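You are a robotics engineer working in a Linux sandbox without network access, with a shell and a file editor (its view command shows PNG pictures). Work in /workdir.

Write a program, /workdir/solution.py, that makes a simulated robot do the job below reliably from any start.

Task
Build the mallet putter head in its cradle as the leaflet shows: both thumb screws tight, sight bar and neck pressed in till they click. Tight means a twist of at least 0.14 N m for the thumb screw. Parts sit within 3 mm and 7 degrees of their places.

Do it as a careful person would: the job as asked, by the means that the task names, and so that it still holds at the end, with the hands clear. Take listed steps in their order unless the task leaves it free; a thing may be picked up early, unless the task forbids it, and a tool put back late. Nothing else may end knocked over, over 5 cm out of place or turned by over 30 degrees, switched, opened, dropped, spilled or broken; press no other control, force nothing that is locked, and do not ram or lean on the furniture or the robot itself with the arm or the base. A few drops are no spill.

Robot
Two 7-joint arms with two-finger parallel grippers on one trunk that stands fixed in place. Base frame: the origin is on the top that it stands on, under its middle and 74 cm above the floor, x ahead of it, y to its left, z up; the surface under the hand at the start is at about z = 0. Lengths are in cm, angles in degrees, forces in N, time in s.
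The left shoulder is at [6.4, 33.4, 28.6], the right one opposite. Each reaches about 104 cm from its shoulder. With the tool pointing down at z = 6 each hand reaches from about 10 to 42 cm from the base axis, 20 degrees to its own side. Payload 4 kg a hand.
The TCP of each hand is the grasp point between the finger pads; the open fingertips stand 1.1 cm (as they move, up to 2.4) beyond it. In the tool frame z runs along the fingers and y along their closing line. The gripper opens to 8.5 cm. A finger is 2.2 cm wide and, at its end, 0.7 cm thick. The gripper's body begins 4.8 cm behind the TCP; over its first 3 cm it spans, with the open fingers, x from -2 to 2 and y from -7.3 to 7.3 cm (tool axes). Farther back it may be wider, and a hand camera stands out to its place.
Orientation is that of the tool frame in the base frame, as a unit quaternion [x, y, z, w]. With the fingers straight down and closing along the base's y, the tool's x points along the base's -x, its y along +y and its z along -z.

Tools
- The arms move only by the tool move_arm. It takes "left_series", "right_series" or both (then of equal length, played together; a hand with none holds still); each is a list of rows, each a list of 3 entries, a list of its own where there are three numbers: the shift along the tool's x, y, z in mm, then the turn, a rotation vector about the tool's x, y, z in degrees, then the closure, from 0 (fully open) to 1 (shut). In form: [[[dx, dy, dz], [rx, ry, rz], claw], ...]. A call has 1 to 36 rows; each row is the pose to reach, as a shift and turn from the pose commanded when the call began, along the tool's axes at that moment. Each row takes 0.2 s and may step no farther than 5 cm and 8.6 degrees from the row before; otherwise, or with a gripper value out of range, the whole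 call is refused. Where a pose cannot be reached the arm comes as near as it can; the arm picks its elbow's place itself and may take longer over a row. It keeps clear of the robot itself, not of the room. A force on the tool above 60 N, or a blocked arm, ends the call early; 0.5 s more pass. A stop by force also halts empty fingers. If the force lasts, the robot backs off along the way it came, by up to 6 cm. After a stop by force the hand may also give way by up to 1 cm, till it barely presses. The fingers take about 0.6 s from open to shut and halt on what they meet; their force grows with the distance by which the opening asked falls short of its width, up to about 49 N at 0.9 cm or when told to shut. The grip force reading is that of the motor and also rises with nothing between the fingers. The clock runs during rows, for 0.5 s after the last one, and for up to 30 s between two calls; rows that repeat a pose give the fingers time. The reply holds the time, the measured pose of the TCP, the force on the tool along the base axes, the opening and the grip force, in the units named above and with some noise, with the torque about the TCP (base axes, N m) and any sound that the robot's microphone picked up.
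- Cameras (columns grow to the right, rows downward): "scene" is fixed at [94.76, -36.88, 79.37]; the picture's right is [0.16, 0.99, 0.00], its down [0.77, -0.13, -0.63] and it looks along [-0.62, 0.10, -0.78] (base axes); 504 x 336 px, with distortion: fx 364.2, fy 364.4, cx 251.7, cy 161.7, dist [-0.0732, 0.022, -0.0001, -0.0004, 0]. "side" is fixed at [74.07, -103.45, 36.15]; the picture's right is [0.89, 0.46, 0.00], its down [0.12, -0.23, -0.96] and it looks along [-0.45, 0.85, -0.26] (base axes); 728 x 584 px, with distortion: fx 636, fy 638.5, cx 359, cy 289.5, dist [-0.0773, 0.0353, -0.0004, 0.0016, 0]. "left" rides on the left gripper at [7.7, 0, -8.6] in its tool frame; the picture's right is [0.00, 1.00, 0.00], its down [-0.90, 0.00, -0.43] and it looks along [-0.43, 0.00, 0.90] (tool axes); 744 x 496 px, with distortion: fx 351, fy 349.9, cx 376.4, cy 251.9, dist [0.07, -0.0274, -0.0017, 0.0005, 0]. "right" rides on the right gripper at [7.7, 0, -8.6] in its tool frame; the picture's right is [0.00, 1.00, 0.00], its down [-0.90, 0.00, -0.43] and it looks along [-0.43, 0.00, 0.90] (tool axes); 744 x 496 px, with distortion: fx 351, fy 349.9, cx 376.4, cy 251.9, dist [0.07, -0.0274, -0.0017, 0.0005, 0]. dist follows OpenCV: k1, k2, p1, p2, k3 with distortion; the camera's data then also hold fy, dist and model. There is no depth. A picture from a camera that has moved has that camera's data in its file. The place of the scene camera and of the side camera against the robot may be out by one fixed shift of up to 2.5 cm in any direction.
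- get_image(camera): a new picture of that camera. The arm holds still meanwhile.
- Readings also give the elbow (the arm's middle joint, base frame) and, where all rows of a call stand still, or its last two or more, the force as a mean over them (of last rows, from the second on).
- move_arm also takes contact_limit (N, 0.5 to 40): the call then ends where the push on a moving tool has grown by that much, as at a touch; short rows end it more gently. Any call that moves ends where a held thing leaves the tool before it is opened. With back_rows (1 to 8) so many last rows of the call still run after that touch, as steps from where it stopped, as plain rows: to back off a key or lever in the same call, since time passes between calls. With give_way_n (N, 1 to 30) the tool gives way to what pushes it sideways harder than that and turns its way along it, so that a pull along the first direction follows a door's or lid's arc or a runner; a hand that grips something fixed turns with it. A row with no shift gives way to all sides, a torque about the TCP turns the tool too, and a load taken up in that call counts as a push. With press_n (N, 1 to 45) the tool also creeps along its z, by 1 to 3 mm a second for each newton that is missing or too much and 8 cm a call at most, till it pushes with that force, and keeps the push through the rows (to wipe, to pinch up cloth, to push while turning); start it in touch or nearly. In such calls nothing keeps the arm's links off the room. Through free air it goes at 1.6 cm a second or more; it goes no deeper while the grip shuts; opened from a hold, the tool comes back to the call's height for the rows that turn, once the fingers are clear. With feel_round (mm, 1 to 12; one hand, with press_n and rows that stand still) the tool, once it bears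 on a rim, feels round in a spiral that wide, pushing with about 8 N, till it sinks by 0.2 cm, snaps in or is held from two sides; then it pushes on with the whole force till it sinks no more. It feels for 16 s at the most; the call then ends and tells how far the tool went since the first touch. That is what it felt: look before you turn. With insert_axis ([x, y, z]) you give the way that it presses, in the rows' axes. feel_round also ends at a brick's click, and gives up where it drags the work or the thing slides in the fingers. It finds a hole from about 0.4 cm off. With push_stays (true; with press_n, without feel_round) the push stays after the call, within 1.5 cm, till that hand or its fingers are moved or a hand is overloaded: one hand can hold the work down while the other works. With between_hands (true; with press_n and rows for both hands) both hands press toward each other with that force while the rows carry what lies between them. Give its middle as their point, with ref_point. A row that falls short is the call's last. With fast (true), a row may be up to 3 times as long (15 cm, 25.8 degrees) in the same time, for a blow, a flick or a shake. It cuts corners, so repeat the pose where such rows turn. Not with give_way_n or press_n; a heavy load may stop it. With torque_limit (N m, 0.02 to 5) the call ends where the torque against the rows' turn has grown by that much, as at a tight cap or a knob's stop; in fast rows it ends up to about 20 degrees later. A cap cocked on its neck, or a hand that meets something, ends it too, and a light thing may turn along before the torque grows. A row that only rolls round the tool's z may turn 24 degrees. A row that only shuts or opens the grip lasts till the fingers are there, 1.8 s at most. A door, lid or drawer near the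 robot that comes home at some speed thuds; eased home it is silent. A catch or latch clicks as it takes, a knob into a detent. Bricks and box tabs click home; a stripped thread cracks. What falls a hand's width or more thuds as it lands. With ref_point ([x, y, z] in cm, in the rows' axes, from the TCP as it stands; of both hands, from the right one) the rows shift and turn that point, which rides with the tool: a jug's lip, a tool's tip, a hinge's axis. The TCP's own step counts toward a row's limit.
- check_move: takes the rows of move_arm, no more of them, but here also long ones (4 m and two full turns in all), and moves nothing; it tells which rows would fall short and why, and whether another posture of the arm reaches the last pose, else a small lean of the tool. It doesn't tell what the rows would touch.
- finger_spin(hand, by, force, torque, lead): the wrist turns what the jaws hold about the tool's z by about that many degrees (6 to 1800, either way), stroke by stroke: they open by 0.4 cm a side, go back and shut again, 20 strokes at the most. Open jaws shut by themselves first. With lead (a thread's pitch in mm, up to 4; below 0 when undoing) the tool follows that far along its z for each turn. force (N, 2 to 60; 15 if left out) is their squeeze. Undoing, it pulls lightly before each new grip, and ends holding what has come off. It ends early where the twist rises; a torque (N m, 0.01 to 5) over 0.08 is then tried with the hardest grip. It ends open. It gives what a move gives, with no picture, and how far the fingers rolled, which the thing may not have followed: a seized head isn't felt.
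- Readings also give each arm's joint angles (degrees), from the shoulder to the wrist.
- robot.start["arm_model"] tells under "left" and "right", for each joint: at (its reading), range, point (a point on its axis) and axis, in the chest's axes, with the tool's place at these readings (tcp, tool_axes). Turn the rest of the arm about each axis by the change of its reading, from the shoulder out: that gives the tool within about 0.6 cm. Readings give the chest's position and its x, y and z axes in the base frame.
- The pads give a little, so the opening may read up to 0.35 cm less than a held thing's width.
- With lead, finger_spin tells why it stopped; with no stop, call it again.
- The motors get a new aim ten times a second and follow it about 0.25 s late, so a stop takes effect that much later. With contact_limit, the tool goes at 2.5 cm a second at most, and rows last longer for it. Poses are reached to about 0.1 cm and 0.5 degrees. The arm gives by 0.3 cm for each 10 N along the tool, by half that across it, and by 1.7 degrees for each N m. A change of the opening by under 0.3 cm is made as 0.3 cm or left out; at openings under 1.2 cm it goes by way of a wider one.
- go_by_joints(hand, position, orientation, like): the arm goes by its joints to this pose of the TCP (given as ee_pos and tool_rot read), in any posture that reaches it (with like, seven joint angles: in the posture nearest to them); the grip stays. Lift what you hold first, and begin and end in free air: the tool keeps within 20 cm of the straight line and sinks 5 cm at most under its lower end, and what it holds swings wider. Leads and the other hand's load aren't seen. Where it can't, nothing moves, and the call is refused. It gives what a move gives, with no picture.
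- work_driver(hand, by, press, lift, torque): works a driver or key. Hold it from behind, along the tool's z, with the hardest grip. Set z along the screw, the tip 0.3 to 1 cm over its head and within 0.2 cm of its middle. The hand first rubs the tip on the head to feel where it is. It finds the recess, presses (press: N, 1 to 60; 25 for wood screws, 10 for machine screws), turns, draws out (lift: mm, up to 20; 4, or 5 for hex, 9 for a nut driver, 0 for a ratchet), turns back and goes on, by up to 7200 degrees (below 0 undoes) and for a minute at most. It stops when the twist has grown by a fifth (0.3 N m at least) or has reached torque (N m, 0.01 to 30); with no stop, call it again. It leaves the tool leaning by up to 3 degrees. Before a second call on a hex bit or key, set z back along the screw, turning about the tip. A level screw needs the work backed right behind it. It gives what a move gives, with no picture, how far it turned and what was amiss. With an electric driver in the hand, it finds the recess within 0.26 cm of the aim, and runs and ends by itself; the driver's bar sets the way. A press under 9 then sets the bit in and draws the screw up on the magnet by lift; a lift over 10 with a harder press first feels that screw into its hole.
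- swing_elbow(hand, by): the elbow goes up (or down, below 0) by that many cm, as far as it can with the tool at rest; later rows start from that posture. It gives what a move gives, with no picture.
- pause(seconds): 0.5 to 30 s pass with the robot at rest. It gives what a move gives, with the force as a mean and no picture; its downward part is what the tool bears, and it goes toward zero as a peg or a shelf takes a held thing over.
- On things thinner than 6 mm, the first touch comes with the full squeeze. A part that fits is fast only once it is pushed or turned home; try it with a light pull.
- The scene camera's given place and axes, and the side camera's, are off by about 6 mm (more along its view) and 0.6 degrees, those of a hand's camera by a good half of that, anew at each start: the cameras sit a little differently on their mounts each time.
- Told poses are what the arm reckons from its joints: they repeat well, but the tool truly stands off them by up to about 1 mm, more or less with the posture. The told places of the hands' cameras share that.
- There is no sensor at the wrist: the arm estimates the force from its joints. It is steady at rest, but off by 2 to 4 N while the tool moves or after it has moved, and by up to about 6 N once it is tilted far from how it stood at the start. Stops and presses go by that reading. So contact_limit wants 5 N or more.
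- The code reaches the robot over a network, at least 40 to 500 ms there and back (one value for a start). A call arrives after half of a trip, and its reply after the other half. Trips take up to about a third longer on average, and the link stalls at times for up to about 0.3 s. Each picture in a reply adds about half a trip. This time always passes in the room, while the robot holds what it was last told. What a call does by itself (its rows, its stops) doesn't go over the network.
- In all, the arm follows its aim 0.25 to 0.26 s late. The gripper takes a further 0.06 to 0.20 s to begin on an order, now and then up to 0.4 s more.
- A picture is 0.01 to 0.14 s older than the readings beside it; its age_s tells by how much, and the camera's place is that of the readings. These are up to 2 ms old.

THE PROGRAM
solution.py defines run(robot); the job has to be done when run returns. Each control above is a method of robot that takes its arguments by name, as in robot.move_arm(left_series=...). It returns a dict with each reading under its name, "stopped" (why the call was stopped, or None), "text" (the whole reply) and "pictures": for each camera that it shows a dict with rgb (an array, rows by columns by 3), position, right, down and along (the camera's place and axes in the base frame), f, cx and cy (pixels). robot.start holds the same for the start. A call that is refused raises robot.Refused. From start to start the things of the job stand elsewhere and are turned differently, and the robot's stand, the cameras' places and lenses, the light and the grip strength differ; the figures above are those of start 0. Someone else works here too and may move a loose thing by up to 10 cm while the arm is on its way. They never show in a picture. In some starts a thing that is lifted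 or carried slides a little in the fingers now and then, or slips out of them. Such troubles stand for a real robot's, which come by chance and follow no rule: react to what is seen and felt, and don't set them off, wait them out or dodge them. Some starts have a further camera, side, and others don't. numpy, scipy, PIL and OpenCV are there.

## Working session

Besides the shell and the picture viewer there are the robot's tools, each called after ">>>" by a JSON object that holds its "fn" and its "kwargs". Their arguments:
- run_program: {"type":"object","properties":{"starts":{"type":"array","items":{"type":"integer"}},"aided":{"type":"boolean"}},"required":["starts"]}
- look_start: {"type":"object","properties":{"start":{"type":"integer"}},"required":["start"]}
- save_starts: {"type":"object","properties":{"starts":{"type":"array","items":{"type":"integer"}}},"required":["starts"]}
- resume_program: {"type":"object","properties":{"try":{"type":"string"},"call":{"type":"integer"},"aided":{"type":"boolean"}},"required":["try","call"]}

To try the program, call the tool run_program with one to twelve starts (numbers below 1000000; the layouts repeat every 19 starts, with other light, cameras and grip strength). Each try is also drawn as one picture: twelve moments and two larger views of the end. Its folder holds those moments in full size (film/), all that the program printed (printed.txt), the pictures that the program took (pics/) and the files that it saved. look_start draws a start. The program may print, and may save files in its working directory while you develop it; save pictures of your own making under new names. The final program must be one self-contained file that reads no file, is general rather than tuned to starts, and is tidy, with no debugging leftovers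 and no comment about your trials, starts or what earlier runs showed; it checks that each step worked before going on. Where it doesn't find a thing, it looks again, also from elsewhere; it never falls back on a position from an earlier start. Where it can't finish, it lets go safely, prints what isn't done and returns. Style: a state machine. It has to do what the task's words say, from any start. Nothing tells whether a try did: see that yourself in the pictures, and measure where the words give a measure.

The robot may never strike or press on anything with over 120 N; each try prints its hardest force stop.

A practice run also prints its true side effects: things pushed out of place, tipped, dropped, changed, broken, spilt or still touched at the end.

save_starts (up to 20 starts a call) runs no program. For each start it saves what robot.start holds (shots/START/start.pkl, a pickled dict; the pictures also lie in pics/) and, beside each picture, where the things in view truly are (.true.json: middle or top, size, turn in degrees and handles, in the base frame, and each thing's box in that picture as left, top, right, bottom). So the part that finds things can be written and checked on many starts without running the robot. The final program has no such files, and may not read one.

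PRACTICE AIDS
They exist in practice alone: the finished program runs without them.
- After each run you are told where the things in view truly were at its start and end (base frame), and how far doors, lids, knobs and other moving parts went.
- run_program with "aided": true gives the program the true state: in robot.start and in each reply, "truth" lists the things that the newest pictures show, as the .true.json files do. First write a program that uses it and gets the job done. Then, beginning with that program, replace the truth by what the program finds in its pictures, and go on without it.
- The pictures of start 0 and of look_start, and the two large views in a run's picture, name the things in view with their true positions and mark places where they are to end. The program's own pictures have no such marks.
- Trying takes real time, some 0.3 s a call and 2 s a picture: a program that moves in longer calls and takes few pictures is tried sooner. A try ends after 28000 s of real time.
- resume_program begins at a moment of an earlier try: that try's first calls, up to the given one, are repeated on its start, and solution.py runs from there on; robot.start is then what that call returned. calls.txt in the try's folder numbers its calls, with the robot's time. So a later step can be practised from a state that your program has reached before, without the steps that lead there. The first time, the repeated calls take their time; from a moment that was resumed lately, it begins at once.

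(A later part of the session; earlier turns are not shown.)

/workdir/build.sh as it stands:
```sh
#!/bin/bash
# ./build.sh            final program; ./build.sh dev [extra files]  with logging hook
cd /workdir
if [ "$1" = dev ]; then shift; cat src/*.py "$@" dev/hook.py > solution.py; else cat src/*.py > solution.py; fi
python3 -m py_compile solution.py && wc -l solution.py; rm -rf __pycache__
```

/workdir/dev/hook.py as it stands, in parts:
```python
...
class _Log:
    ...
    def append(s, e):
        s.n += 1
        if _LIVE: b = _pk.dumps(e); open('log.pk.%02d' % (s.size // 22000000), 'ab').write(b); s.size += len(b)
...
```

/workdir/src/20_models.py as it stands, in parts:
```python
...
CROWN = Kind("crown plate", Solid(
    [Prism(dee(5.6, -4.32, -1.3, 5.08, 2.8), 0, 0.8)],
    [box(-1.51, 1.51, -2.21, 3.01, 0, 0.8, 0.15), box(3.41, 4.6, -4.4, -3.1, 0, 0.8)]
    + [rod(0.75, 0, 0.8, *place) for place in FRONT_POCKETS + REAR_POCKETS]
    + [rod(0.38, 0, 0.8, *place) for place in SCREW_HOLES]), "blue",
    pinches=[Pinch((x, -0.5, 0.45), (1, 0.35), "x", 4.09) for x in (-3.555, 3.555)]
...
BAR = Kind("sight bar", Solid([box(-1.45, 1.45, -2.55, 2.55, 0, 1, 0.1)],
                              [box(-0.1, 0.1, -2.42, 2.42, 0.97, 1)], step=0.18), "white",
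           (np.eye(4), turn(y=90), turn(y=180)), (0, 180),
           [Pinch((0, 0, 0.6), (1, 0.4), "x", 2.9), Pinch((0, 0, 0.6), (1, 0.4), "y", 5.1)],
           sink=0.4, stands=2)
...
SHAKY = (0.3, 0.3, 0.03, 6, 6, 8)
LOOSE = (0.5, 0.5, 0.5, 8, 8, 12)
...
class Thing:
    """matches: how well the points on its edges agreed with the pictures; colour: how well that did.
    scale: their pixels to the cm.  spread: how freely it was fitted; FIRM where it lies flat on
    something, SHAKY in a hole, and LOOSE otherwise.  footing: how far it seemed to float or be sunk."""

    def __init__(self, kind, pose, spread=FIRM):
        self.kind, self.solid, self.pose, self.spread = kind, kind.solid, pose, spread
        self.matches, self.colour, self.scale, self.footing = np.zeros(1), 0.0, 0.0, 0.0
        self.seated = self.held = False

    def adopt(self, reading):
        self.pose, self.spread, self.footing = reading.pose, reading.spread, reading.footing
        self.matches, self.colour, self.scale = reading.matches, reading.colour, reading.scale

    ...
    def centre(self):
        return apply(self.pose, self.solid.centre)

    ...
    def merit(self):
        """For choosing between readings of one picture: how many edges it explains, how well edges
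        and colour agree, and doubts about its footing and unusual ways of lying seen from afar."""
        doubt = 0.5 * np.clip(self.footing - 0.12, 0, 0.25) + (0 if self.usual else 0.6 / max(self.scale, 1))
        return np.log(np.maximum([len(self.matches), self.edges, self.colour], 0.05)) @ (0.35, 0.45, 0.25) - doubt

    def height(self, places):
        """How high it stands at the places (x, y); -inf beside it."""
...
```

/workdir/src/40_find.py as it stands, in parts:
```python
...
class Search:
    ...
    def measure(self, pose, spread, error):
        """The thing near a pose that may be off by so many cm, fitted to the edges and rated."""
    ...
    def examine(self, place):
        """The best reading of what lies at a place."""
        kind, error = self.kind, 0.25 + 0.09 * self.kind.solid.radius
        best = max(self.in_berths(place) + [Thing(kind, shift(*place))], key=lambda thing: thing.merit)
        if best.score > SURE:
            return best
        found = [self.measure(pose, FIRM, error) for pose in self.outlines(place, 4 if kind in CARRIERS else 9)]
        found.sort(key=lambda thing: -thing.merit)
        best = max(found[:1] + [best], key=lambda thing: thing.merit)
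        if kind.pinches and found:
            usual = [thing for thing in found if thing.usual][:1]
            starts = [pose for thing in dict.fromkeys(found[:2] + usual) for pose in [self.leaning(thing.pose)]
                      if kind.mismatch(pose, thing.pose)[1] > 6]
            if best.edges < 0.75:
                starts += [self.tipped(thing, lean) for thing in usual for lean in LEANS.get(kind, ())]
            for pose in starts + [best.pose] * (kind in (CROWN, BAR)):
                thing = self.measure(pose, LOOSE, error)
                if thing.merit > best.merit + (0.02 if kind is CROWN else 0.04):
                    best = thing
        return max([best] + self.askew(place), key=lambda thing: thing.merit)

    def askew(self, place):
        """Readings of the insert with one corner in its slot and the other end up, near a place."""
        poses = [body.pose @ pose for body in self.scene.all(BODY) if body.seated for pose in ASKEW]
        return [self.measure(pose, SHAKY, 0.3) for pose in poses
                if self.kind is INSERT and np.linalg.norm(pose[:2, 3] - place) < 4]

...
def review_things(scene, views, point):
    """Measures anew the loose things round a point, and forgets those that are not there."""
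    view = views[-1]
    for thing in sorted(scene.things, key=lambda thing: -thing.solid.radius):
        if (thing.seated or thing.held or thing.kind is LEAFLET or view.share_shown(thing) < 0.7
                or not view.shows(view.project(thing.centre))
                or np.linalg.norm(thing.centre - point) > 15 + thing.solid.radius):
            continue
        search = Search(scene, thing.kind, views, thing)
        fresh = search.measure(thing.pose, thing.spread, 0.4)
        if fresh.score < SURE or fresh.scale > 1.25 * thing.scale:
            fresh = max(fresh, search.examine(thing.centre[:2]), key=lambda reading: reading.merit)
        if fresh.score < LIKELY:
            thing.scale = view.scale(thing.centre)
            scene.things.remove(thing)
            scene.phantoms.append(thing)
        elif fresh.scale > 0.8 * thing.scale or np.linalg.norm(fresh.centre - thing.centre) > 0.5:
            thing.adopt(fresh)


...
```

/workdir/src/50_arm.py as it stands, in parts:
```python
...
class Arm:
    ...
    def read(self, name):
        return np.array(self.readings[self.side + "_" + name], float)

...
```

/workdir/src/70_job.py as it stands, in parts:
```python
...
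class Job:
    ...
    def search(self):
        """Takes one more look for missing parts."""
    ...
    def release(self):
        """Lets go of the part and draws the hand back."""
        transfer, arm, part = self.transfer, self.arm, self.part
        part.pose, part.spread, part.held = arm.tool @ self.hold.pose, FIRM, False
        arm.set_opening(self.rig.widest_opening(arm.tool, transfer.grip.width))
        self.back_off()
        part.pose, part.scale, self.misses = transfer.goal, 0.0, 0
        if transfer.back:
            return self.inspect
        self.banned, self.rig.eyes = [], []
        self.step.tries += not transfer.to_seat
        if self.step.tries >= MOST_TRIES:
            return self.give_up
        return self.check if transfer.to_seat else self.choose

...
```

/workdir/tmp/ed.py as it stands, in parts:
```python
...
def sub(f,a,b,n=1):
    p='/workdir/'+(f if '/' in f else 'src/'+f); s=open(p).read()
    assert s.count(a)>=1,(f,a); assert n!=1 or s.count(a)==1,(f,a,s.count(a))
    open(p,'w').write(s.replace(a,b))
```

```bash
cd /workdir && cat > tmp/e1.py <<'EOF'
import sys; sys.path.insert(0,'tmp')
from ed import sub
sub('src/20_models.py','''        """For choosing between readings of one picture: how many edges it explains, how well edges
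        and colour agree, and doubts about its footing and unusual ways of lying seen from afar."""
        doubt = 0.5 * np.clip(self.footing - 0.12, 0, 0.25) + (0 if self.usual else 0.6 / max(self.scale, 1))
''','''        """For choosing between readings of one picture: how many edges it explains, how well edges
        and colour agree, and doubts about its footing, a lean, and unusual ways of lying seen from afar."""
        doubt = 0.5 * np.clip(self.footing - 0.12, 0, 0.25) + (0 if self.usual else 0.6 / max(self.scale, 1))
        if self.spread is LOOSE:
            doubt += 0.02 if self.kind is CROWN else 0.04
''')
sub('src/40_find.py','''            for pose in starts + [best.pose] * (kind in (CROWN, BAR)):
                thing = self.measure(pose, LOOSE, error)
                if thing.merit > best.merit + (0.02 if kind is CROWN else 0.04):
                    best = thing
        return max([best] + self.askew(place), key=lambda thing: thing.merit)
''','''            found += [self.measure(pose, LOOSE, error) for pose in starts + [best.pose] * (kind in (CROWN, BAR))]
        return max([best] + found + self.askew(place), key=lambda thing: thing.merit)
''')
sub('src/20_models.py','''    something, SHAKY in a hole, and LOOSE otherwise.  footing: how far it seemed to float or be sunk."""
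''','''    something, SHAKY in a hole, and LOOSE otherwise.  footing: how far it seemed to float or be sunk.
    placed: whether the robot itself has set it down there."""
''')
sub('src/20_models.py','self.seated = self.held = False','self.seated = self.held = self.placed = False')
sub('src/40_find.py','''            fresh = max(fresh, search.examine(thing.centre[:2]), key=lambda reading: reading.merit)
''','''            rival = search.examine(thing.centre[:2])
            fresh = rival if rival.merit > fresh.merit + 0.04 * thing.placed else fresh
''')
sub('src/70_job.py','''        part.pose, part.scale, self.misses = transfer.goal, 0.0, 0
''','''        part.pose, part.scale, part.placed, self.misses = transfer.goal, 0.0, not transfer.back, 0
''')
EOF
python3 tmp/e1.py && ./build.sh dev && cat dev/e5.sh
```

```text
2676 solution.py
#!/bin/bash
export OMP_NUM_THREADS=1 OPENBLAS_NUM_THREADS=1; cd /workdir
a=(); b=(); i=0; for r in "$@"; do if ((i%2)); then b+=($r); else a+=($r); fi; i=$((i+1)); done
python3 dev/e5.py "${a[@]}" > tmp/o1.txt 2>&1 & python3 dev/e5.py "${b[@]}" > tmp/o2.txt 2>&1; wait; cat tmp/o1.txt tmp/o2.txt | cut -c1-700
```

```bash
cd /workdir && time bash dev/e5.sh 009_start23 010_start23 010_start30 011_start27 012_start22 012_start24 012_start26 013_start38 013_start40 013_start45 013_start47 013_start49 013_start50 | tail -40 | cut -c1-200
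```

```text
009_start23 
010_start30 #98 Wb d0.5 t0/0 0.62/0.65
012_start22 #407 Sb d0.1 t19/28 0.92/0.87
012_start26 #214 FALSE I 0.82/0.60 s8 | #233 FALSE I 0.77/0.40 s14 | #249 FALSE I 0.52/0.45 s14 | #261 FALSE I 0.73/0.67 s13 | #269 I d24.4 t0/27 0.91/0.56
013_start40 
013_start47 #116 I d1.3 t0/90 0.48/0.75 | #135 FALSE I 0.51/0.40 s7
013_start50 
bad 9 of 199 B e0.83 c0.95 s0.89/0.87 I e0.88 c0.87 s0.85/0.71 Wb e0.70 c0.86 s0.75/0.59 S e0.86 c0.83 s0.86/0.62 Sb e0.89 c0.88 s0.88/0.74 Wr e0.72 c0.90 s0.80/0.69 C e0.74 c0.89 s0.81/0.77 N e0.67 c
010_start23 #103 Wb d6.7 t179/0 0.62/0.49 | #107 Wb d6.7 t179/0 0.66/0.45 | #111 Wb d6.8 t179/0 0.66/0.41 | #115 Wb d6.8 t179/0 0.67/0.44 | #119 Wb d6.8 t179/0 0.64/0.45 | #123 Wb d6.7 t179/0 0.65/0.4
011_start27 #14 FALSE S 0.45/0.46 s12 | #30 FALSE S 0.39/0.53 s17
012_start24 
013_start38 
013_start45 #51 LOST Wb
013_start49 
bad 17 of 221 B e0.85 c0.94 s0.90/0.86 I e0.94 c0.90 s0.84/0.80 Wb e0.67 c0.88 s0.75/0.64 S e0.81 c0.78 s0.79/0.66 N e0.67 c0.84 s0.75/0.54 Wr e0.70 c0.90 s0.80/0.66 Sb e0.91 c0.87 s0.89/0.83 C e0.80 
real	1m30.031s
user	2m51.079s
sys	0m2.007s
```

>>> {"fn": "run_program", "kwargs": {"starts": [103,104,105,106,107,108,109,110]}}

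```text
start 103: the program ran to its end; ended at 1418 s after 798 calls; force stops 0; side effects: none; picture: runs/024_start103/film.png
truly, at the start (base frame, cm): mallet body middle [20.5, 10.5, 1.3], turned -79.0 degrees; face insert middle [32.3, -30.2, 1.3], turned -91.0 degrees; brass weight middle [19.9, -1.7, 1.1], turned 109.0 degrees; brass weight middle [22.4, -18.1, 0.9], turned -118.0 degrees; red weight middle [22.4, -13.8, 0.9], turned 176.0 degrees; red weight middle [21.3, -8.6, 0.9], turned 68.0 degrees; crown plate middle [34.6, 22.8, 1.2], turned 73.0 degrees; thumb screw middle [32.3, 1.8, 1.0], turned -88.0 degrees; thumb screw middle [9.0, -25.9, 1.0], turned 41.0 degrees; sight bar middle [15.4, -21.7, 0.5], turned -143.0 degrees; putter neck middle [43.1, -27.7, 1.1], turned 136.0 degrees; crown rest middle [39.5, 21.1, 0.5], turned -108.0 degrees; leaflet middle [58.5, -11.8, 13.3], turned -84.0 degrees; parts block middle [28.2, -35.2, 0.7], turned -91.0 degrees; masking tape middle [70.0, -53.0, 1.3], turned -90.0 degrees
truly, at the end (base frame, cm): mallet body middle [30.5, -10.0, 2.1], turned -89.0 degrees; face insert middle [25.8, -10.1, 2.3], turned -89.0 degrees; brass weight middle [28.6, -5.9, 2.3], turned 101.0 degrees; brass weight middle [28.8, -14.1, 2.3], turned -10.0 degrees; red weight middle [33.3, -13.0, 2.3], turned 71.0 degrees; red weight middle [33.2, -6.8, 2.3], turned -37.0 degrees; crown plate middle [30.9, -9.9, 3.0], turned -89.0 degrees; thumb screw middle [31.0, -6.7, 3.3], turned 153.0 degrees; thumb screw middle [31.1, -13.3, 3.3], turned 33.0 degrees; sight bar middle [30.9, -10.0, 3.1], turned 91.0 degrees; putter neck middle [26.2, -14.5, 5.6], turned -89.0 degrees; parts block middle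 [28.1, -35.2, 0.7], turned -92.0 degrees; crown rest middle [39.5, 21.0, 0.5], turned -108.0 degrees
1 setbacks: the brass weight slipped out of the fingers 
 The putter head is built.
calls 798 peak MB 361

start 104: the program ran to its end; ended at 940 s after 535 calls; force stops 0; side effects: none; picture: runs/024_start104/film.png
truly, at the start (base frame, cm): mallet body middle [31.0, 17.1, 1.3], turned 132.0 degrees; face insert middle [34.0, -18.0, 1.3], turned -90.0 degrees; brass weight middle [22.5, 3.3, 1.1], turned -5.0 degrees; brass weight middle [27.2, -2.5, 1.9], turned -49.0 degrees; red weight middle [16.9, -27.8, 1.1], turned -134.0 degrees; red weight middle [29.9, -8.7, 1.9], turned 33.0 degrees; crown plate middle [26.2, 42.3, 1.0], turned 15.0 degrees; thumb screw middle [44.2, -23.6, 1.0], turned -141.0 degrees; thumb screw middle [38.8, -9.0, 1.0], turned 20.0 degrees; sight bar middle [25.8, -28.6, 1.9], turned 0.0 degrees; putter neck middle [13.4, -18.4, 1.1], turned -25.0 degrees; leaflet middle [58.2, 8.4, 13.3], turned -81.0 degrees; crown rest middle [33.0, 34.5, 0.5], turned -90.0 degrees; parts block middle [30.0, -23.0, 0.7], turned -90.0 degrees; masking tape middle [70.0, -43.0, 1.3], turned -90.0 degrees
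truly, at the end (base frame, cm): mallet body middle [30.6, -0.1, 2.1], turned -90.0 degrees; face insert middle [25.9, -0.1, 2.3], turned -90.0 degrees; brass weight middle [28.8, -4.2, 2.3], turned -3.0 degrees; brass weight middle [28.8, 4.0, 2.3], turned -61.0 degrees; red weight middle [33.4, 3.0, 2.3], turned -143.0 degrees; red weight middle [33.4, -3.2, 2.3], turned 35.0 degrees; crown plate middle [30.9, -0.1, 3.0], turned -90.0 degrees; thumb screw middle [31.0, 3.2, 3.3], turned -138.0 degrees; thumb screw middle [31.1, -3.4, 3.3], turned 19.0 degrees; sight bar middle [31.0, -0.1, 3.1], turned -89.0 degrees; putter neck middle [26.2, -4.5, 5.6], turned -89.0 degrees; crown rest middle [33.0, 34.5, 0.5], turned -90.0 degrees; parts block middle [30.0, -23.0, 0.7], turned -90.0 degrees; mug middle [58.0, -63.0, 4.8], turned -50.0 degrees
0 setbacks:  
 The putter head is built.
calls 535 peak MB 331

start 105: the program ran to its end; ended at 1142 s after 653 calls; force stops 0; side effects: none; picture: runs/024_start105/film.png
truly, at the start (base frame, cm): mallet body middle [14.7, 9.0, 1.3], turned 44.0 degrees; face insert middle [34.2, -31.9, 1.3], turned -89.0 degrees; brass weight middle [17.2, -36.5, 1.1], turned -38.0 degrees; brass weight middle [28.1, -16.5, 2.7], turned -95.0 degrees; red weight middle [40.2, -44.1, 1.1], turned 80.0 degrees; red weight middle [39.9, -36.3, 1.1], turned -180.0 degrees; crown plate middle [47.7, 17.6, 0.4], turned -62.0 degrees; thumb screw middle [34.6, -20.6, 1.0], turned -74.0 degrees; thumb screw middle [19.0, -8.7, 1.0], turned -66.0 degrees; sight bar middle [40.3, -5.6, 0.5], turned -147.0 degrees; putter neck middle [9.7, -19.8, 1.1], turned -106.0 degrees; leaflet middle [56.6, -21.8, 13.3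], turned -97.0 degrees; crown rest middle [32.9, 24.5, 0.5], turned -90.0 degrees; parts block middle [30.2, -37.0, 0.7], turned -89.0 degrees; mug middle [58.0, -73.0, 4.8], turned -50.0 degrees; masking tape middle [70.0, -53.0, 1.3], turned -90.0 degrees
truly, at the end (base frame, cm): mallet body middle [30.5, -10.1, 2.1], turned -90.0 degrees; face insert middle [25.8, -10.1, 2.3], turned -90.0 degrees; brass weight middle [28.7, -6.0, 2.3], turned -49.0 degrees; brass weight middle [28.7, -14.2, 2.3], turned -79.0 degrees; red weight middle [33.3, -13.1, 2.3], turned 77.0 degrees; red weight middle [33.3, -7.0, 2.3], turned 171.0 degrees; crown plate middle [30.9, -10.0, 3.0], turned -90.0 degrees; thumb screw middle [31.0, -6.8, 3.3], turned -73.0 degrees; thumb screw middle [31.0, -13.4, 3.3], turned -74.0 degrees; sight bar middle [30.9, -10.1, 3.1], turned -90.0 degrees; putter neck middle [26.1, -14.5, 5.6], turned -92.0 degrees; parts block middle [30.2, -37.0, 0.7], turned -89.0 degrees; crown rest middle [32.9, 24.5, 0.5], turned -90.0 degrees; leaflet middle [56.6, -21.8, 13.3], turned -97.0 degrees
4 setbacks: the jaws have shut to 0.00 cm, but not on the brass weight a | the brass weight is not where it was seen | the crown plate slipped out of the fingers | the thumb screw slipped out of the fingers 
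 The putter head is built.
calls 653 peak MB 333

start 106: the program ran to its end; ended at 849 s after 547 calls; force stops 0; side effects: none; picture: runs/024_start106/film.png
truly, at the start (base frame, cm): mallet body middle [27.9, -6.9, 1.3], turned 105.0 degrees; face insert middle [51.2, -31.9, 1.3], turned -37.0 degrees; brass weight middle [41.5, -27.4, 1.9], turned 118.0 degrees; brass weight middle [41.4, -45.2, 1.1], turned -26.0 degrees; red weight middle [44.8, -18.7, 1.1], turned -157.0 degrees; red weight middle [24.5, -24.8, 1.1], turned 109.0 degrees; crown plate middle [6.5, -15.5, 0.4], turned 146.0 degrees; thumb screw middle [25.8, -31.6, 1.0], turned 174.0 degrees; thumb screw middle [62.3, -19.7, 1.0], turned 102.0 degrees; sight bar middle [28.1, -39.0, 0.5], turned -138.0 degrees; putter neck middle [40.0, -51.7, 1.1], turned -173.0 degrees; leaflet middle [49.1, 3.8, 13.3], turned -46.0 degrees; parts block middle [52.8, -38.1, 0.7], turned -37.0 degrees
truly, at the end (base frame, cm): mallet body middle [35.7, -21.0, 2.1], turned -45.0 degrees; face insert middle [32.4, -24.3, 2.3], turned -45.0 degrees; brass weight middle [37.4, -25.1, 2.3], turned 115.0 degrees; brass weight middle [31.6, -19.3, 2.3], turned -29.0 degrees; red weight middle [39.9, -21.1, 2.3], turned -155.0 degrees; red weight middle [35.5, -16.8, 2.3], turned 104.0 degrees; crown plate middle [36.1, -20.7, 3.0], turned -45.0 degrees; thumb screw middle [33.7, -18.3, 3.3], turned 165.0 degrees; thumb screw middle [38.4, -22.9, 3.3], turned 100.0 degrees; sight bar middle [36.0, -20.7, 3.1], turned 135.0 degrees; putter neck middle [35.7, -27.1, 5.6], turned -45.0 degrees; leaflet middle [49.1, 3.8, 13.3], turned -46.0 degrees; ferrules carton middle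 [33.2, 40.3, 2.8], turned -48.0 degrees; crown rest middle [13.0, 5.2, 0.5], turned -45.0 degrees; parts block middle [52.8, -38.0, 0.7], turned -37.0 degrees; lead tape carton middle [21.9, 50.2, 2.8], turned -41.0 degrees
2 setbacks: the jaws have shut to 0.00 cm, but not on the red weight as  | the red weight is not where it was seen 
 The putter head is built.
calls 547 peak MB 330

start 107: the program ran to its end; ended at 1075 s after 722 calls; force stops 0; side effects: none; picture: runs/024_start107/film.png
truly, at the start (base frame, cm): mallet body middle [22.6, -4.7, 1.3], turned -106.0 degrees; face insert middle [40.0, -41.1, 1.3], turned -123.0 degrees; brass weight middle [26.5, -23.2, 1.7], turned 82.0 degrees; brass weight middle [16.0, -31.9, 1.1], turned 3.0 degrees; red weight middle [19.4, -37.8, 1.1], turned 176.0 degrees; red weight middle [32.5, -9.6, 1.1], turned 78.0 degrees; crown plate middle [40.9, 20.1, 1.0], turned 49.0 degrees; thumb screw middle [42.0, -22.2, 1.0], turned 103.0 degrees; thumb screw middle [41.9, -28.4, 1.0], turned -73.0 degrees; sight bar middle [33.9, -16.1, 2.1], turned 48.0 degrees; putter neck middle [15.1, -20.3, 1.1], turned 159.0 degrees; leaflet middle [56.9, -16.6, 13.3], turned -92.0 degrees; parts block middle [34.0, -43.1, 0.7], turned -123.0 degrees; crown rest middle [32.9, 14.5, 0.5], turned -90.0 degrees; ferrules carton middle [72.0, 25.0, 2.8], turned -93.0 degrees
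truly, at the end (base frame, cm): mallet body middle [30.5, -20.0, 2.1], turned -90.0 degrees; face insert middle [25.8, -20.1, 2.3], turned -90.0 degrees; brass weight middle [28.6, -15.9, 2.3], turned 99.0 degrees; brass weight middle [28.8, -24.2, 2.3], turned -50.0 degrees; red weight middle [33.3, -23.1, 2.3], turned 169.0 degrees; red weight middle [33.3, -16.9, 2.3], turned 78.0 degrees; crown plate middle [30.9, -20.0, 3.0], turned -89.0 degrees; thumb screw middle [31.0, -23.3, 3.3], turned 92.0 degrees; thumb screw middle [31.0, -16.7, 3.3], turned -82.0 degrees; sight bar middle [30.9, -20.0, 3.1], turned -88.0 degrees; putter neck middle [26.2, -24.5, 5.6], turned -89.0 degrees; parts block middle [34.0, -43.1, 0.7], turned -123.0 degrees
2 setbacks: the red weight slipped out of the fingers | the red weight is not in its seat 
 The putter head is built.
calls 722 peak MB 346

start 108: the program ran to its end; ended at 1147 s after 715 calls; force stops 0; side effects: none; picture: runs/024_start108/film.png
truly, at the start (base frame, cm): mallet body middle [14.8, 1.7, 1.3], turned -159.0 degrees; face insert middle [35.0, -29.5, 1.3], turned -94.0 degrees; brass weight middle [43.4, -7.4, 1.1], turned 122.0 degrees; brass weight middle [35.6, -14.7, 2.7], turned -177.0 degrees; red weight middle [26.6, -9.3, 1.9], turned -109.0 degrees; red weight middle [27.8, -13.9, 1.9], turned -158.0 degrees; crown plate middle [25.6, 33.5, 0.9], turned 33.0 degrees; thumb screw middle [21.0, -9.4, 1.0], turned -73.0 degrees; thumb screw middle [40.9, -30.6, 1.0], turned 150.0 degrees; sight bar middle [8.3, -22.5, 0.5], turned -148.0 degrees; putter neck middle [40.1, -9.0, 1.1], turned 140.0 degrees; crown rest middle [33.0, 24.4, 0.5], turned -90.0 degrees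; leaflet middle [57.7, -13.0, 13.3], turned -86.0 degrees; parts block middle [30.7, -34.2, 0.7], turned -94.0 degrees; ferrules carton middle [72.0, 35.0, 2.8], turned -93.0 degrees
truly, at the end (base frame, cm): mallet body middle [30.5, -10.0, 2.1], turned -90.0 degrees; face insert middle [25.8, -10.1, 2.3], turned -90.0 degrees; brass weight middle [28.6, -5.9, 2.3], turned 99.0 degrees; brass weight middle [28.7, -14.1, 2.3], turned -173.0 degrees; red weight middle [33.2, -6.9, 2.3], turned 100.0 degrees; red weight middle [33.3, -13.1, 2.3], turned -153.0 degrees; crown plate middle [30.9, -10.0, 3.0], turned -90.0 degrees; thumb screw middle [31.0, -13.3, 3.3], turned -83.0 degrees; thumb screw middle [30.9, -6.7, 3.3], turned 148.0 degrees; sight bar middle [30.9, -10.0, 3.1], turned 90.0 degrees; putter neck middle [26.1, -14.5, 5.6], turned -90.0 degrees; parts block middle [30.6, -34.3, 0.7], turned -94.0 degrees; crown rest middle [33.0, 24.4, 0.5], turned -90.0 degrees
4 setbacks: the jaws have shut to 0.00 cm, but not on the red weight as  | the red weight is not where it was seen | the red weight slipped out of the fingers | the red weight slipped out of the fingers 
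 The putter head is built.
calls 715 peak MB 337

start 109: the program ran to its end; ended at 1142 s after 651 calls; force stops 0; side effects: none; picture: runs/024_start109/film.png
truly, at the start (base frame, cm): mallet body middle [16.8, 17.2, 1.3], turned 72.0 degrees; face insert middle [33.9, -30.0, 1.3], turned -93.0 degrees; brass weight middle [18.8, -13.5, 1.1], turned 128.0 degrees; brass weight middle [31.1, -8.6, 1.9], turned -75.0 degrees; red weight middle [41.9, -36.1, 1.1], turned -168.0 degrees; red weight middle [38.7, -20.1, 1.1], turned 103.0 degrees; crown plate middle [34.0, 21.3, 1.2], turned 80.0 degrees; thumb screw middle [34.6, -1.7, 1.0], turned 84.0 degrees; thumb screw middle [38.4, -14.6, 1.0], turned 29.0 degrees; sight bar middle [28.3, -19.1, 1.0], turned -93.0 degrees; putter neck middle [16.2, -32.2, 1.1], turned -65.0 degrees; leaflet middle [57.2, -18.8, 13.3], turned -95.0 degrees; parts block middle [29.7, -34.8, 0.7], turned -93.0 degrees; mug middle [58.0, -73.0, 4.8], turned -50.0 degrees; masking tape middle [70.0, -53.0, 1.3], turned -90.0 degrees
truly, at the end (base frame, cm): mallet body middle [30.5, -10.0, 2.1], turned -90.0 degrees; face insert middle [25.8, -10.1, 2.3], turned -90.0 degrees; brass weight middle [28.6, -5.9, 2.3], turned 127.0 degrees; brass weight middle [28.8, -14.1, 2.3], turned -76.0 degrees; red weight middle [33.3, -13.0, 2.3], turned -168.0 degrees; red weight middle [33.2, -6.9, 2.3], turned 100.0 degrees; crown plate middle [30.8, -10.0, 3.0], turned -89.0 degrees; thumb screw middle [31.0, -6.7, 3.3], turned 82.0 degrees; thumb screw middle [31.0, -13.3, 3.3], turned 26.0 degrees; sight bar middle [30.9, -10.0, 3.1], turned -89.0 degrees; putter neck middle [26.2, -14.5, 5.6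], turned -91.0 degrees; parts block middle [29.5, -34.8, 0.7], turned -93.0 degrees; crown rest middle [34.1, 28.6, 0.5], turned -114.0 degrees
2 setbacks: the putter neck slipped out of the fingers | the putter neck slipped out of the fingers 
 The putter head is built.
calls 651 peak MB 339

start 110: the program ran to its end; ended at 851 s after 589 calls; force stops 0; side effects: none; picture: runs/024_start110/film.png
truly, at the start (base frame, cm): mallet body middle [21.3, -9.9, 1.3], turned -144.0 degrees; face insert middle [47.1, -36.4, 1.3], turned -31.0 degrees; brass weight middle [38.0, -17.5, 1.9], turned -134.0 degrees; brass weight middle [35.1, -35.7, 1.1], turned 33.0 degrees; red weight middle [34.4, -19.3, 1.9], turned 61.0 degrees; red weight middle [26.4, -17.8, 1.1], turned 127.0 degrees; crown plate middle [18.8, 20.6, 0.4], turned 120.0 degrees; thumb screw middle [17.5, -22.8, 1.0], turned 158.0 degrees; thumb screw middle [38.5, -30.5, 1.0], turned -90.0 degrees; sight bar middle [42.7, -23.5, 2.1], turned 161.0 degrees; putter neck middle [55.3, -28.7, 1.1], turned 148.0 degrees; leaflet middle [58.8, -4.0, 13.3], turned -52.0 degrees; parts block middle [49.3, -42.4, 0.7], turned -31.0 degrees
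truly, at the end (base frame, cm): mallet body middle [35.7, -20.9, 2.1], turned -45.0 degrees; face insert middle [32.4, -24.2, 2.3], turned -45.0 degrees; brass weight middle [31.5, -19.3, 2.3], turned -130.0 degrees; brass weight middle [37.3, -25.0, 2.3], turned 36.0 degrees; red weight middle [39.8, -21.1, 2.3], turned 57.0 degrees; red weight middle [35.4, -16.7, 2.3], turned 125.0 degrees; crown plate middle [35.9, -20.6, 3.0], turned -45.0 degrees; thumb screw middle [38.4, -22.8, 3.3], turned 155.0 degrees; thumb screw middle [33.7, -18.2, 3.5], turned 89.0 degrees; sight bar middle [36.0, -20.6, 3.1], turned 135.0 degrees; putter neck middle [35.8, -27.1, 5.6], turned -45.0 degrees; ferrules carton middle [33.2, 40.3, 2.8], turned -48.0 degrees; parts block middle [49.3, -42.4, 0.7], turned -31.0 degrees; crown rest middle [13.0, 5.2, 0.5], turned -45.0 degrees; lead tape carton middle [21.9, 50.2, 2.8], turned -41.0 degrees; leaflet middle [58.8, -4.0, 13.3], turned -52.0 degrees
1 setbacks: no way with the crown plate like this 
 The putter head is built.
calls 589 peak MB 333
```

```bash
cd /workdir && grep -n "TIGHTEN" runs/024_start110/trace.txt; awk '/Done: crown/,/Done: right thumb/' runs/024_start110/trace.txt | cut -c1-520; cat runs/024_start110/printed.txt; ls runs/024_start110
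```

```text
441:TIGHTEN t=551
525:TIGHTEN t=638
>> Done: crown plate on to the body
CHOOSE t=516
LOCATE t=516
   #398 move_arm {} z10.97 F [0.1, 0.9, 0.6] o 8.52  stops so far: 1
   #399 pic
    thumb screw [38.38 -30.43 -0.00|y-0.4 t0.0] 0.96/0.83 s18 
PLAN t=521
    right w2.0 seat=True cost 0.3 n1 pick [ 33.   4.   3.   0.   0. -49.] place [ 32.  28.   6.  -0.  -0. -72.] [33.64 -18.07 2.52|y135.3 t0.0]
APPROACH t=521
   #400 move_arm {} z10.96 F [0.1, 0.9, 0.6] o 2.84  stops so far: 1
   #402 move_arm {} z9.31 F [0.4, 0.8, 1.1] o 2.84  stops so far: 1
   #404 move_arm {} z9.34 F [0.4, 1.1, 0.4] o 4.04  stops so far: 1
   #405 pic
PICK t=526
   #406 move_arm {'contact_limit': 15} z5.50 F [0.0, -0.1, 1.4] o 4.04  stops so far: 1
   #407 move_arm {'contact_limit': 10} z3.39 F [1.2, -0.2, 1.8] o 4.04  stops so far: 1
   #408 move_arm {} z3.38 F [-0.7, -0.5, 0.0] o 4.04  stops so far: 1
   #409 move_arm {} z3.40 F [-0.4, -0.1, -0.7] o 4.04  stops so far: 1
   #410 move_arm {} z3.38 F [-0.4, -0.1, -0.7] o 2.0  stops so far: 1
   #411 pic
   fit fit thumb screw 0.93 (+0.02 -0.01 +0.01|-0.0 -0.3 -0.0)
   #412 move_arm {} z6.39 F [-0.6, 0.2, -2.1] o 2.0  stops so far: 1
CARRY t=535
   #414 move_arm {} z8.73 F [0.4, -0.5, -0.8] o 2.0  stops so far: 1
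ALIGN t=537
   #416 pic
   follow n35 firm 35.1 slid 35.1 (+0.00 -0.00 -0.00|+0.0 +0.0 +0.0)
   fit anchor cradle 0.51 (-0.06 -0.02 +0.00|+0.0 -0.0 +0.1)
   fit anchor mallet body 0.48 (-0.00 -0.00 -0.00|+0.0 +0.0 +0.0)
    place z 5.92
LOWER t=537
   #417 move_arm {'contact_limit': 10} z7.09 F [0.3, 1.0, 1.4] o 2.0  stops so far: 1
   #418 move_arm {} z7.12 F [1.6, -0.5, -0.5] o 2.0  stops so far: 1
   #419 move_arm {} z7.08 F [-0.3, 0.0, 0.1] o 2.0  stops so far: 1
   #420 move_arm {} z7.09 F [0.2, 0.2, -0.2] o 2.0  stops so far: 1
   #421 move_arm {'contact_limit': 8} z6.12 F [-0.4, -0.1, 7.1] o 2.0  stops so far: 1
RELEASE t=543
   #422 move_arm {} z6.12 F [0.7, -0.3, 1.0] o 4.04  stops so far: 1
   #423 move_arm {} z11.97 F [0.1, -0.9, -0.9] o 4.04  stops so far: 1
CHECK t=546
   #425 move_arm {} z14.12 F [0.9, 1.3, -1.8] o 8.52  stops so far: 1
   #426 pic
   fit anchor cradle 0.56 (-0.00 +0.00 +0.04|+0.0 -0.0 +0.1)
   fit anchor mallet body 0.54 (-0.02 +0.01 -0.00|+0.0 -0.0 +0.1)
   seat thumb screw 0.88/0.79 (-0.05 +0.05 +0.11|-0.0 +0.0 -0.0)
   seat thumb screw 0.88/0.83 (+0.02 +0.05 -0.05|-0.0 +0.1 -0.0)
   bears 0.81
FASTEN t=548
   #428 move_arm {} z9.90 F [1.8, -1.9, 0.4] o 3.36  stops so far: 1
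   #429 pic
   fit anchor cradle 0.49 (+0.03 -0.06 +0.03|+0.0 +0.0 -0.5)
   fit anchor mallet body 0.46 (+0.01 -0.01 +0.00|-0.0 +0.0 -0.2)
    target z 5.97
TIGHTEN t=551
   #430 move_arm {'contact_limit': 10} z6.30 F [0.7, -1.4, 0.9] o 3.36  stops so far: 1
   #431 move_arm {} z6.31 F [0.7, -0.1, 0.1] o 3.36  stops so far: 1
   #432 move_arm {} z6.26 F [1.2, 0.1, 0.5] o 3.36  stops so far: 1
   #433 move_arm {} z6.26 F [0.6, 0.4, -0.5] o 3.36  stops so far: 1
   #434 finger_spin {'hand': 'right', 'by': 1800, 'force': 20, 'torque': 0.2, 'lead': 1} z6.22 F [1.7, 0.6, 0.3] o 3.0 STOP stops so far: 1 fingers rolled: 147.0 strokes: 3 stopped: the twist at the wrist rose to the torque asked for
   #435 move_arm {} z12.23 F [1.4, -0.9, -1.1] o 3.4  stops so far: 1
CHECK t=574
   #437 move_arm {} z13.20 F [0.4, 0.4, 0.4] o 8.52  stops so far: 1
   #439 move_arm {} z14.11 F [-0.7, -0.5, -0.8] o 8.52  stops so far: 1
   #441 move_arm {} z14.21 F [0.6, 1.0, -0.1] o 8.52  stops so far: 1
   #442 pic
   fit anchor cradle 0.51 (+0.07 +0.00 +0.01|-0.0 +0.0 +0.7)
   fit anchor mallet body 0.51 (+0.01 +0.01 +0.00|-0.0 +0.0 +0.3)
   seat thumb screw 0.78/0.82 (+0.07 +0.01 +0.11|-0.0 +0.1 +0.0)
   seat thumb screw 0.78/0.84 (+0.01 +0.00 -0.02|+0.0 +0.0 +0.0)
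   bears 0.76
>> Done: left thumb screw in and tight
CHOOSE t=584
LOCATE t=584
   #444 move_arm {} z10.49 F [1.5, 1.0, 1.6] o 8.52  stops so far: 1
   #445 pic
    thumb screw [17.38 -22.79 -0.00|y-0.2 t0.0] 0.73/0.75 s18 
PLAN t=595
    right w2.0 seat=True cost 3.4 n1 pick [31. 36.  4.  3. 30. -6.] place [50. 22.  6. -5. 30.  9.] [38.39 -22.76 2.59|y-149.1 t0.0]
APPROACH t=595
   #446 move_arm {} z10.48 F [0.7, 0.3, 1.4] o 2.76  stops so far: 1
   #448 move_arm {} z9.18 F [0.0, 0.3, 2.1] o 2.8  stops so far: 1
   #450 move_arm {} z9.17 F [-0.3, 0.1, 1.6] o 3.96  stops so far: 1
   #451 pic
PICK t=606
   #452 move_arm {'contact_limit': 15} z5.51 F [1.0, -1.1, 0.9] o 3.96  stops so far: 1
   #453 move_arm {'contact_limit': 10} z3.64 F [0.1, -0.6, 1.4] o 3.96  stops so far: 1
   #454 move_arm {} z3.53 F [0.3, 0.6, 2.4] o 3.96  stops so far: 1
   #455 move_arm {} z3.54 F [0.3, 0.6, 2.4] o 3.96  stops so far: 1
   #456 move_arm {} z3.64 F [0.2, -0.7, 1.2] o 3.96  stops so far: 1
   #457 move_arm {} z3.64 F [0.1, -0.6, 1.1] o 2.0  stops so far: 1
   #458 pic
   fit fit thumb screw 0.66 (+0.05 +0.00 +0.00|-0.4 -0.1 +0.2)
   #459 move_arm {} z6.67 F [-0.1, -0.2, 0.0] o 2.0  stops so far: 1
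CARRY t=616
   #461 move_arm {} z8.87 F [-1.8, -0.3, 0.3] o 2.0  stops so far: 1
ALIGN t=618
   #463 pic
   follow n43 firm 38.1 slid 39.3 (-0.00 +0.00 -0.00|+0.0 +0.0 +0.0)
   fit anchor cradle 0.40 (-0.09 -0.02 +0.03|-0.0 +0.0 -0.2)
   fit anchor mallet body 0.36 (+0.02 -0.01 +0.00|+0.0 +0.0 +0.2)
    place z 6.22
LOWER t=618
   #464 move_arm {'contact_limit': 10} z7.40 F [0.4, 0.3, 2.7] o 1.96  stops so far: 1
   #465 move_arm {} z7.43 F [-0.6, 0.4, 1.8] o 1.96  stops so far: 1
   #466 move_arm {} z7.40 F [-0.1, 0.0, 1.8] o 1.96  stops so far: 1
   #467 move_arm {} z7.39 F [-0.8, 1.4, 1.6] o 1.96  stops so far: 1
   #468 move_arm {'contact_limit': 8} z6.83 F [-0.8, 0.4, 2.9] o 1.96 STOP stops so far: 1 stopped in row 7 (right hand): the force on the tool changed by as much as was asked; the commanded pose now lies on the row's line, as far along as the tool got
   #469 move_arm {} z9.07 F [0.8, -1.3, -0.1] o 1.96  stops so far: 1
ALIGN t=625
   #470 pic
   follow n43 firm 38.0 slid 38.0 (-0.00 +0.00 -0.00|+0.0 +0.0 +0.0)
   fit anchor cradle 0.41 (+0.01 +0.04 +0.00|-0.0 -0.0 -0.0)
   fit anchor mallet body 0.36 (+0.01 -0.01 +0.00|-0.0 -0.0 +0.0)
    place z 6.23
LOWER t=625
   #471 move_arm {'contact_limit': 10} z7.67 F [-0.7, 0.9, 8.5] o 1.96  stops so far: 1
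   #472 move_arm {} z7.64 F [-1.7, -0.8, 14.1] o 1.96  stops so far: 1
   #473 move_arm {} z7.63 F [-0.8, -3.7, 18.9] o 1.96  stops so far: 1
   #474 move_arm {} z6.65 F [-0.4, 0.0, 2.3] o 1.96  stops so far: 1
   #475 move_arm {'contact_limit': 8} z6.15 F [0.2, -0.7, 1.9] o 1.96  stops so far: 1
RELEASE t=632
   #476 move_arm {} z6.19 F [-0.1, 0.3, 1.8] o 4.04  stops so far: 1
   #477 move_arm {} z11.84 F [-0.9, -0.5, -0.5] o 4.04  stops so far: 1
CHECK t=634
   #479 move_arm {} z14.27 F [0.8, -0.5, -2.3] o 8.52  stops so far: 1
   #480 pic
   fit anchor cradle 0.60 (-0.05 +0.01 -0.05|-0.0 +0.0 +0.2)
   fit anchor mallet body 0.63 (-0.01 +0.02 +0.00|+0.0 -0.0 +0.3)
   seat thumb screw 0.77/0.78 (+0.06 -0.05 +0.09|-0.0 +0.1 +0.0)
   seat thumb screw 0.78/0.82 (+0.06 +0.02 -0.02|-0.1 +0.1 +0.0)
   bears 0.71
FASTEN t=636
   #482 move_arm {} z9.89 F [0.9, 0.6, 1.1] o 3.36  stops so far: 1
   #483 pic
   fit anchor cradle 0.57 (+0.05 -0.00 +0.01|-0.0 +0.0 -0.2)
   fit anchor mallet body 0.60 (-0.01 +0.01 -0.00|+0.0 +0.0 +0.2)
    target z 5.97
TIGHTEN t=638
   #484 move_arm {'contact_limit': 10} z6.25 F [0.4, 1.0, 1.7] o 3.36  stops so far: 1
   #485 move_arm {} z6.24 F [1.2, 0.5, 0.0] o 3.36  stops so far: 1
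   #486 move_arm {} z6.35 F [0.8, -1.1, -0.7] o 3.36  stops so far: 1
   #487 move_arm {} z6.21 F [0.0, 0.4, 0.5] o 3.36  stops so far: 1
   #488 finger_spin {'hand': 'right', 'by': 1800, 'force': 20, 'torque': 0.2, 'lead': 1} z5.91 F [0.9, 0.2, 0.4] o 2.92  stops so far: 1 fingers rolled: 940.0 strokes: 6
   #489 finger_spin {'hand': 'right', 'by': 1800, 'force': 20, 'torque': 0.2, 'lead': 1} z5.81 F [0.7, 0.6, -0.2] o 2.92 STOP stops so far: 1 fingers rolled: 143.0 strokes: 3 stopped: the twist at the wrist rose to the torque asked for
   #490 move_arm {} z11.82 F [0.6, -0.4, -1.8] o 3.4  stops so far: 1
CHECK t=731
   #492 move_arm {} z14.27 F [1.1, -0.2, 0.6] o 8.52  stops so far: 1
   #493 pic
   fit anchor cradle 0.50 (+0.01 -0.09 +0.05|+0.0 -0.0 -0.6)
   fit anchor mallet body 0.55 (-0.00 -0.02 -0.00|+0.0 +0.0 -0.2)
   seat thumb screw 0.92/0.80 (+0.02 +0.00 -0.04|+0.1 +0.0 -0.0)
   seat thumb screw 0.81/0.84 (+0.04 -0.06 -0.12|+0.1 +0.1 -0.0)
   bears 0.91
>> Done: right thumb screw in and tight
1 setbacks: no way with the crown plate like this 
 The putter head is built.
calls 589 peak MB 333
calls.txt
film
film.png
log.pk.00
log.pk.01
log.pk.02
pics
printed.txt
solution.py
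trace.txt
```

View /workdir/runs/024_start110/film.png

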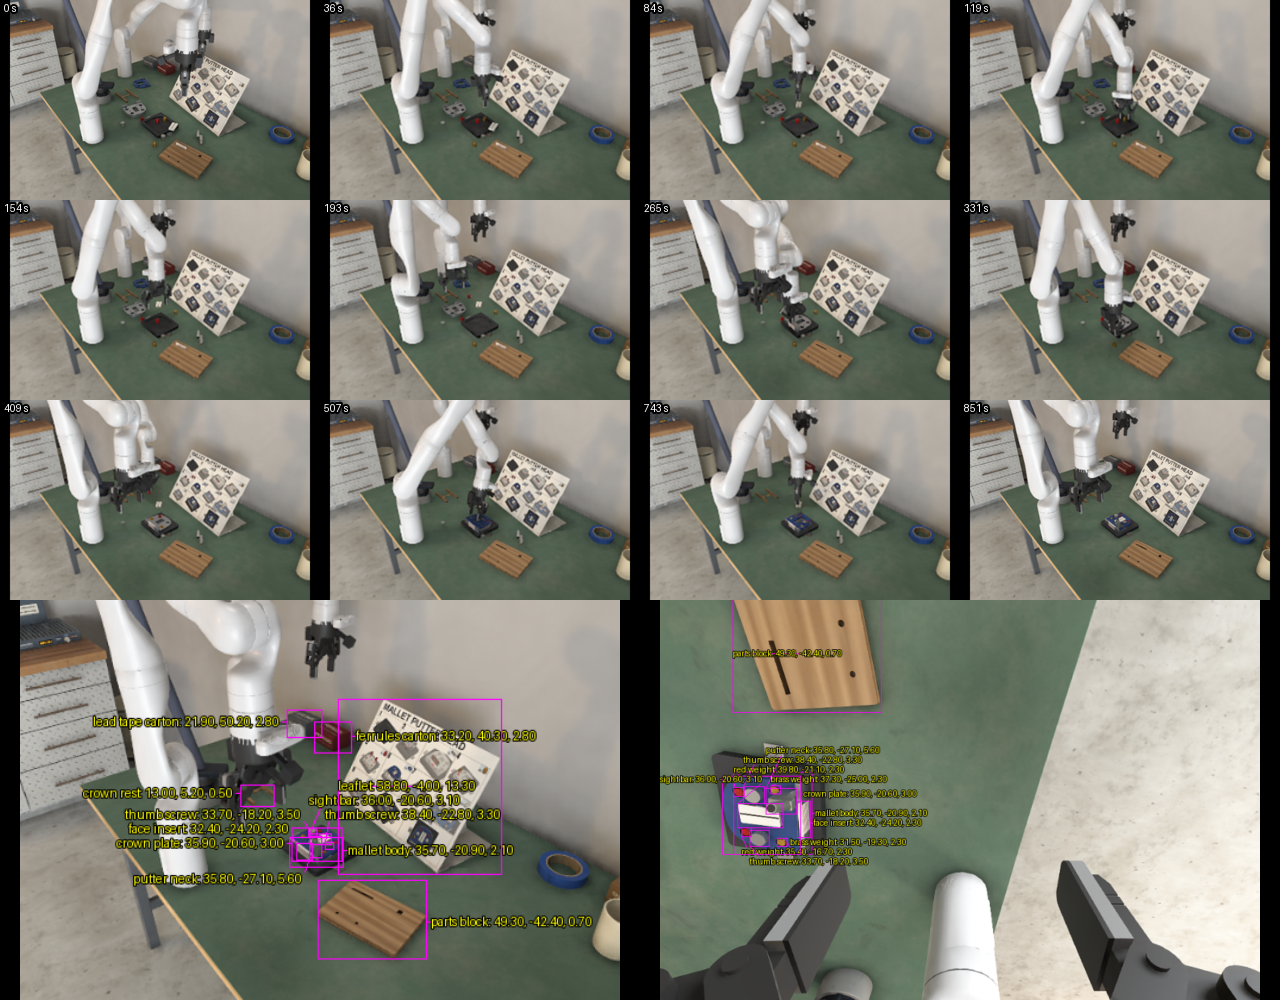

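```bash
cd /workdir && cat > tmp/s1.py <<'EOF'
import glob,re
for f in sorted(glob.glob('runs/*/trace.txt')):
    L=open(f).read().split('\n'); out=[]; cur=None; tz=None; low=None
    for i,l in enumerate(L):
        if 'place z' in l: pz=float(l.split()[-1])
        if "contact_limit': 8" in l:
            m=re.search(r' z([\d.]+) F \[(.*?)\]',l); low=(float(m.group(1)),m.group(2).split(', ')[2])
        if l.startswith('RELEASE'): rel='%+.2f/%s'%(low[0]-pz,low[1]) if low else ''
        if 'target z' in l: tz=float(l.split()[-1])
        if l.startswith('TIGHTEN'): cur=[rel]; out.append(cur)
        if 'finger_spin' in l and cur is not None:
            m=re.search(r'rolled: ([-\d.]+) strokes: (\d+)',l); z=re.search(r' z([\d.]+) F',l)
            if m: cur.append('%s(%s)%+.2f%s'%(m.group(1)[:-2],m.group(2),float(z.group(1))-(tz or 0),'' if 'STOP' not in l else '!' if 'torque asked' in l else '?'+l.split('stopped:')[-1][:60]))
    if out: print(f.split('/')[1],' | '.join(' '.join(c) for c in out))
EOF
python3 tmp/s1.py
```

```text
Traceback (most recent call last):
  File "/workdir/tmp/s1.py", line 5, in <module>
    if 'place z' in l: pz=float(l.split()[-1])
                          ~~~~~^^^^^^^^^^^^^^^
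ValueError: could not convert string to float: '-0.1)'
```

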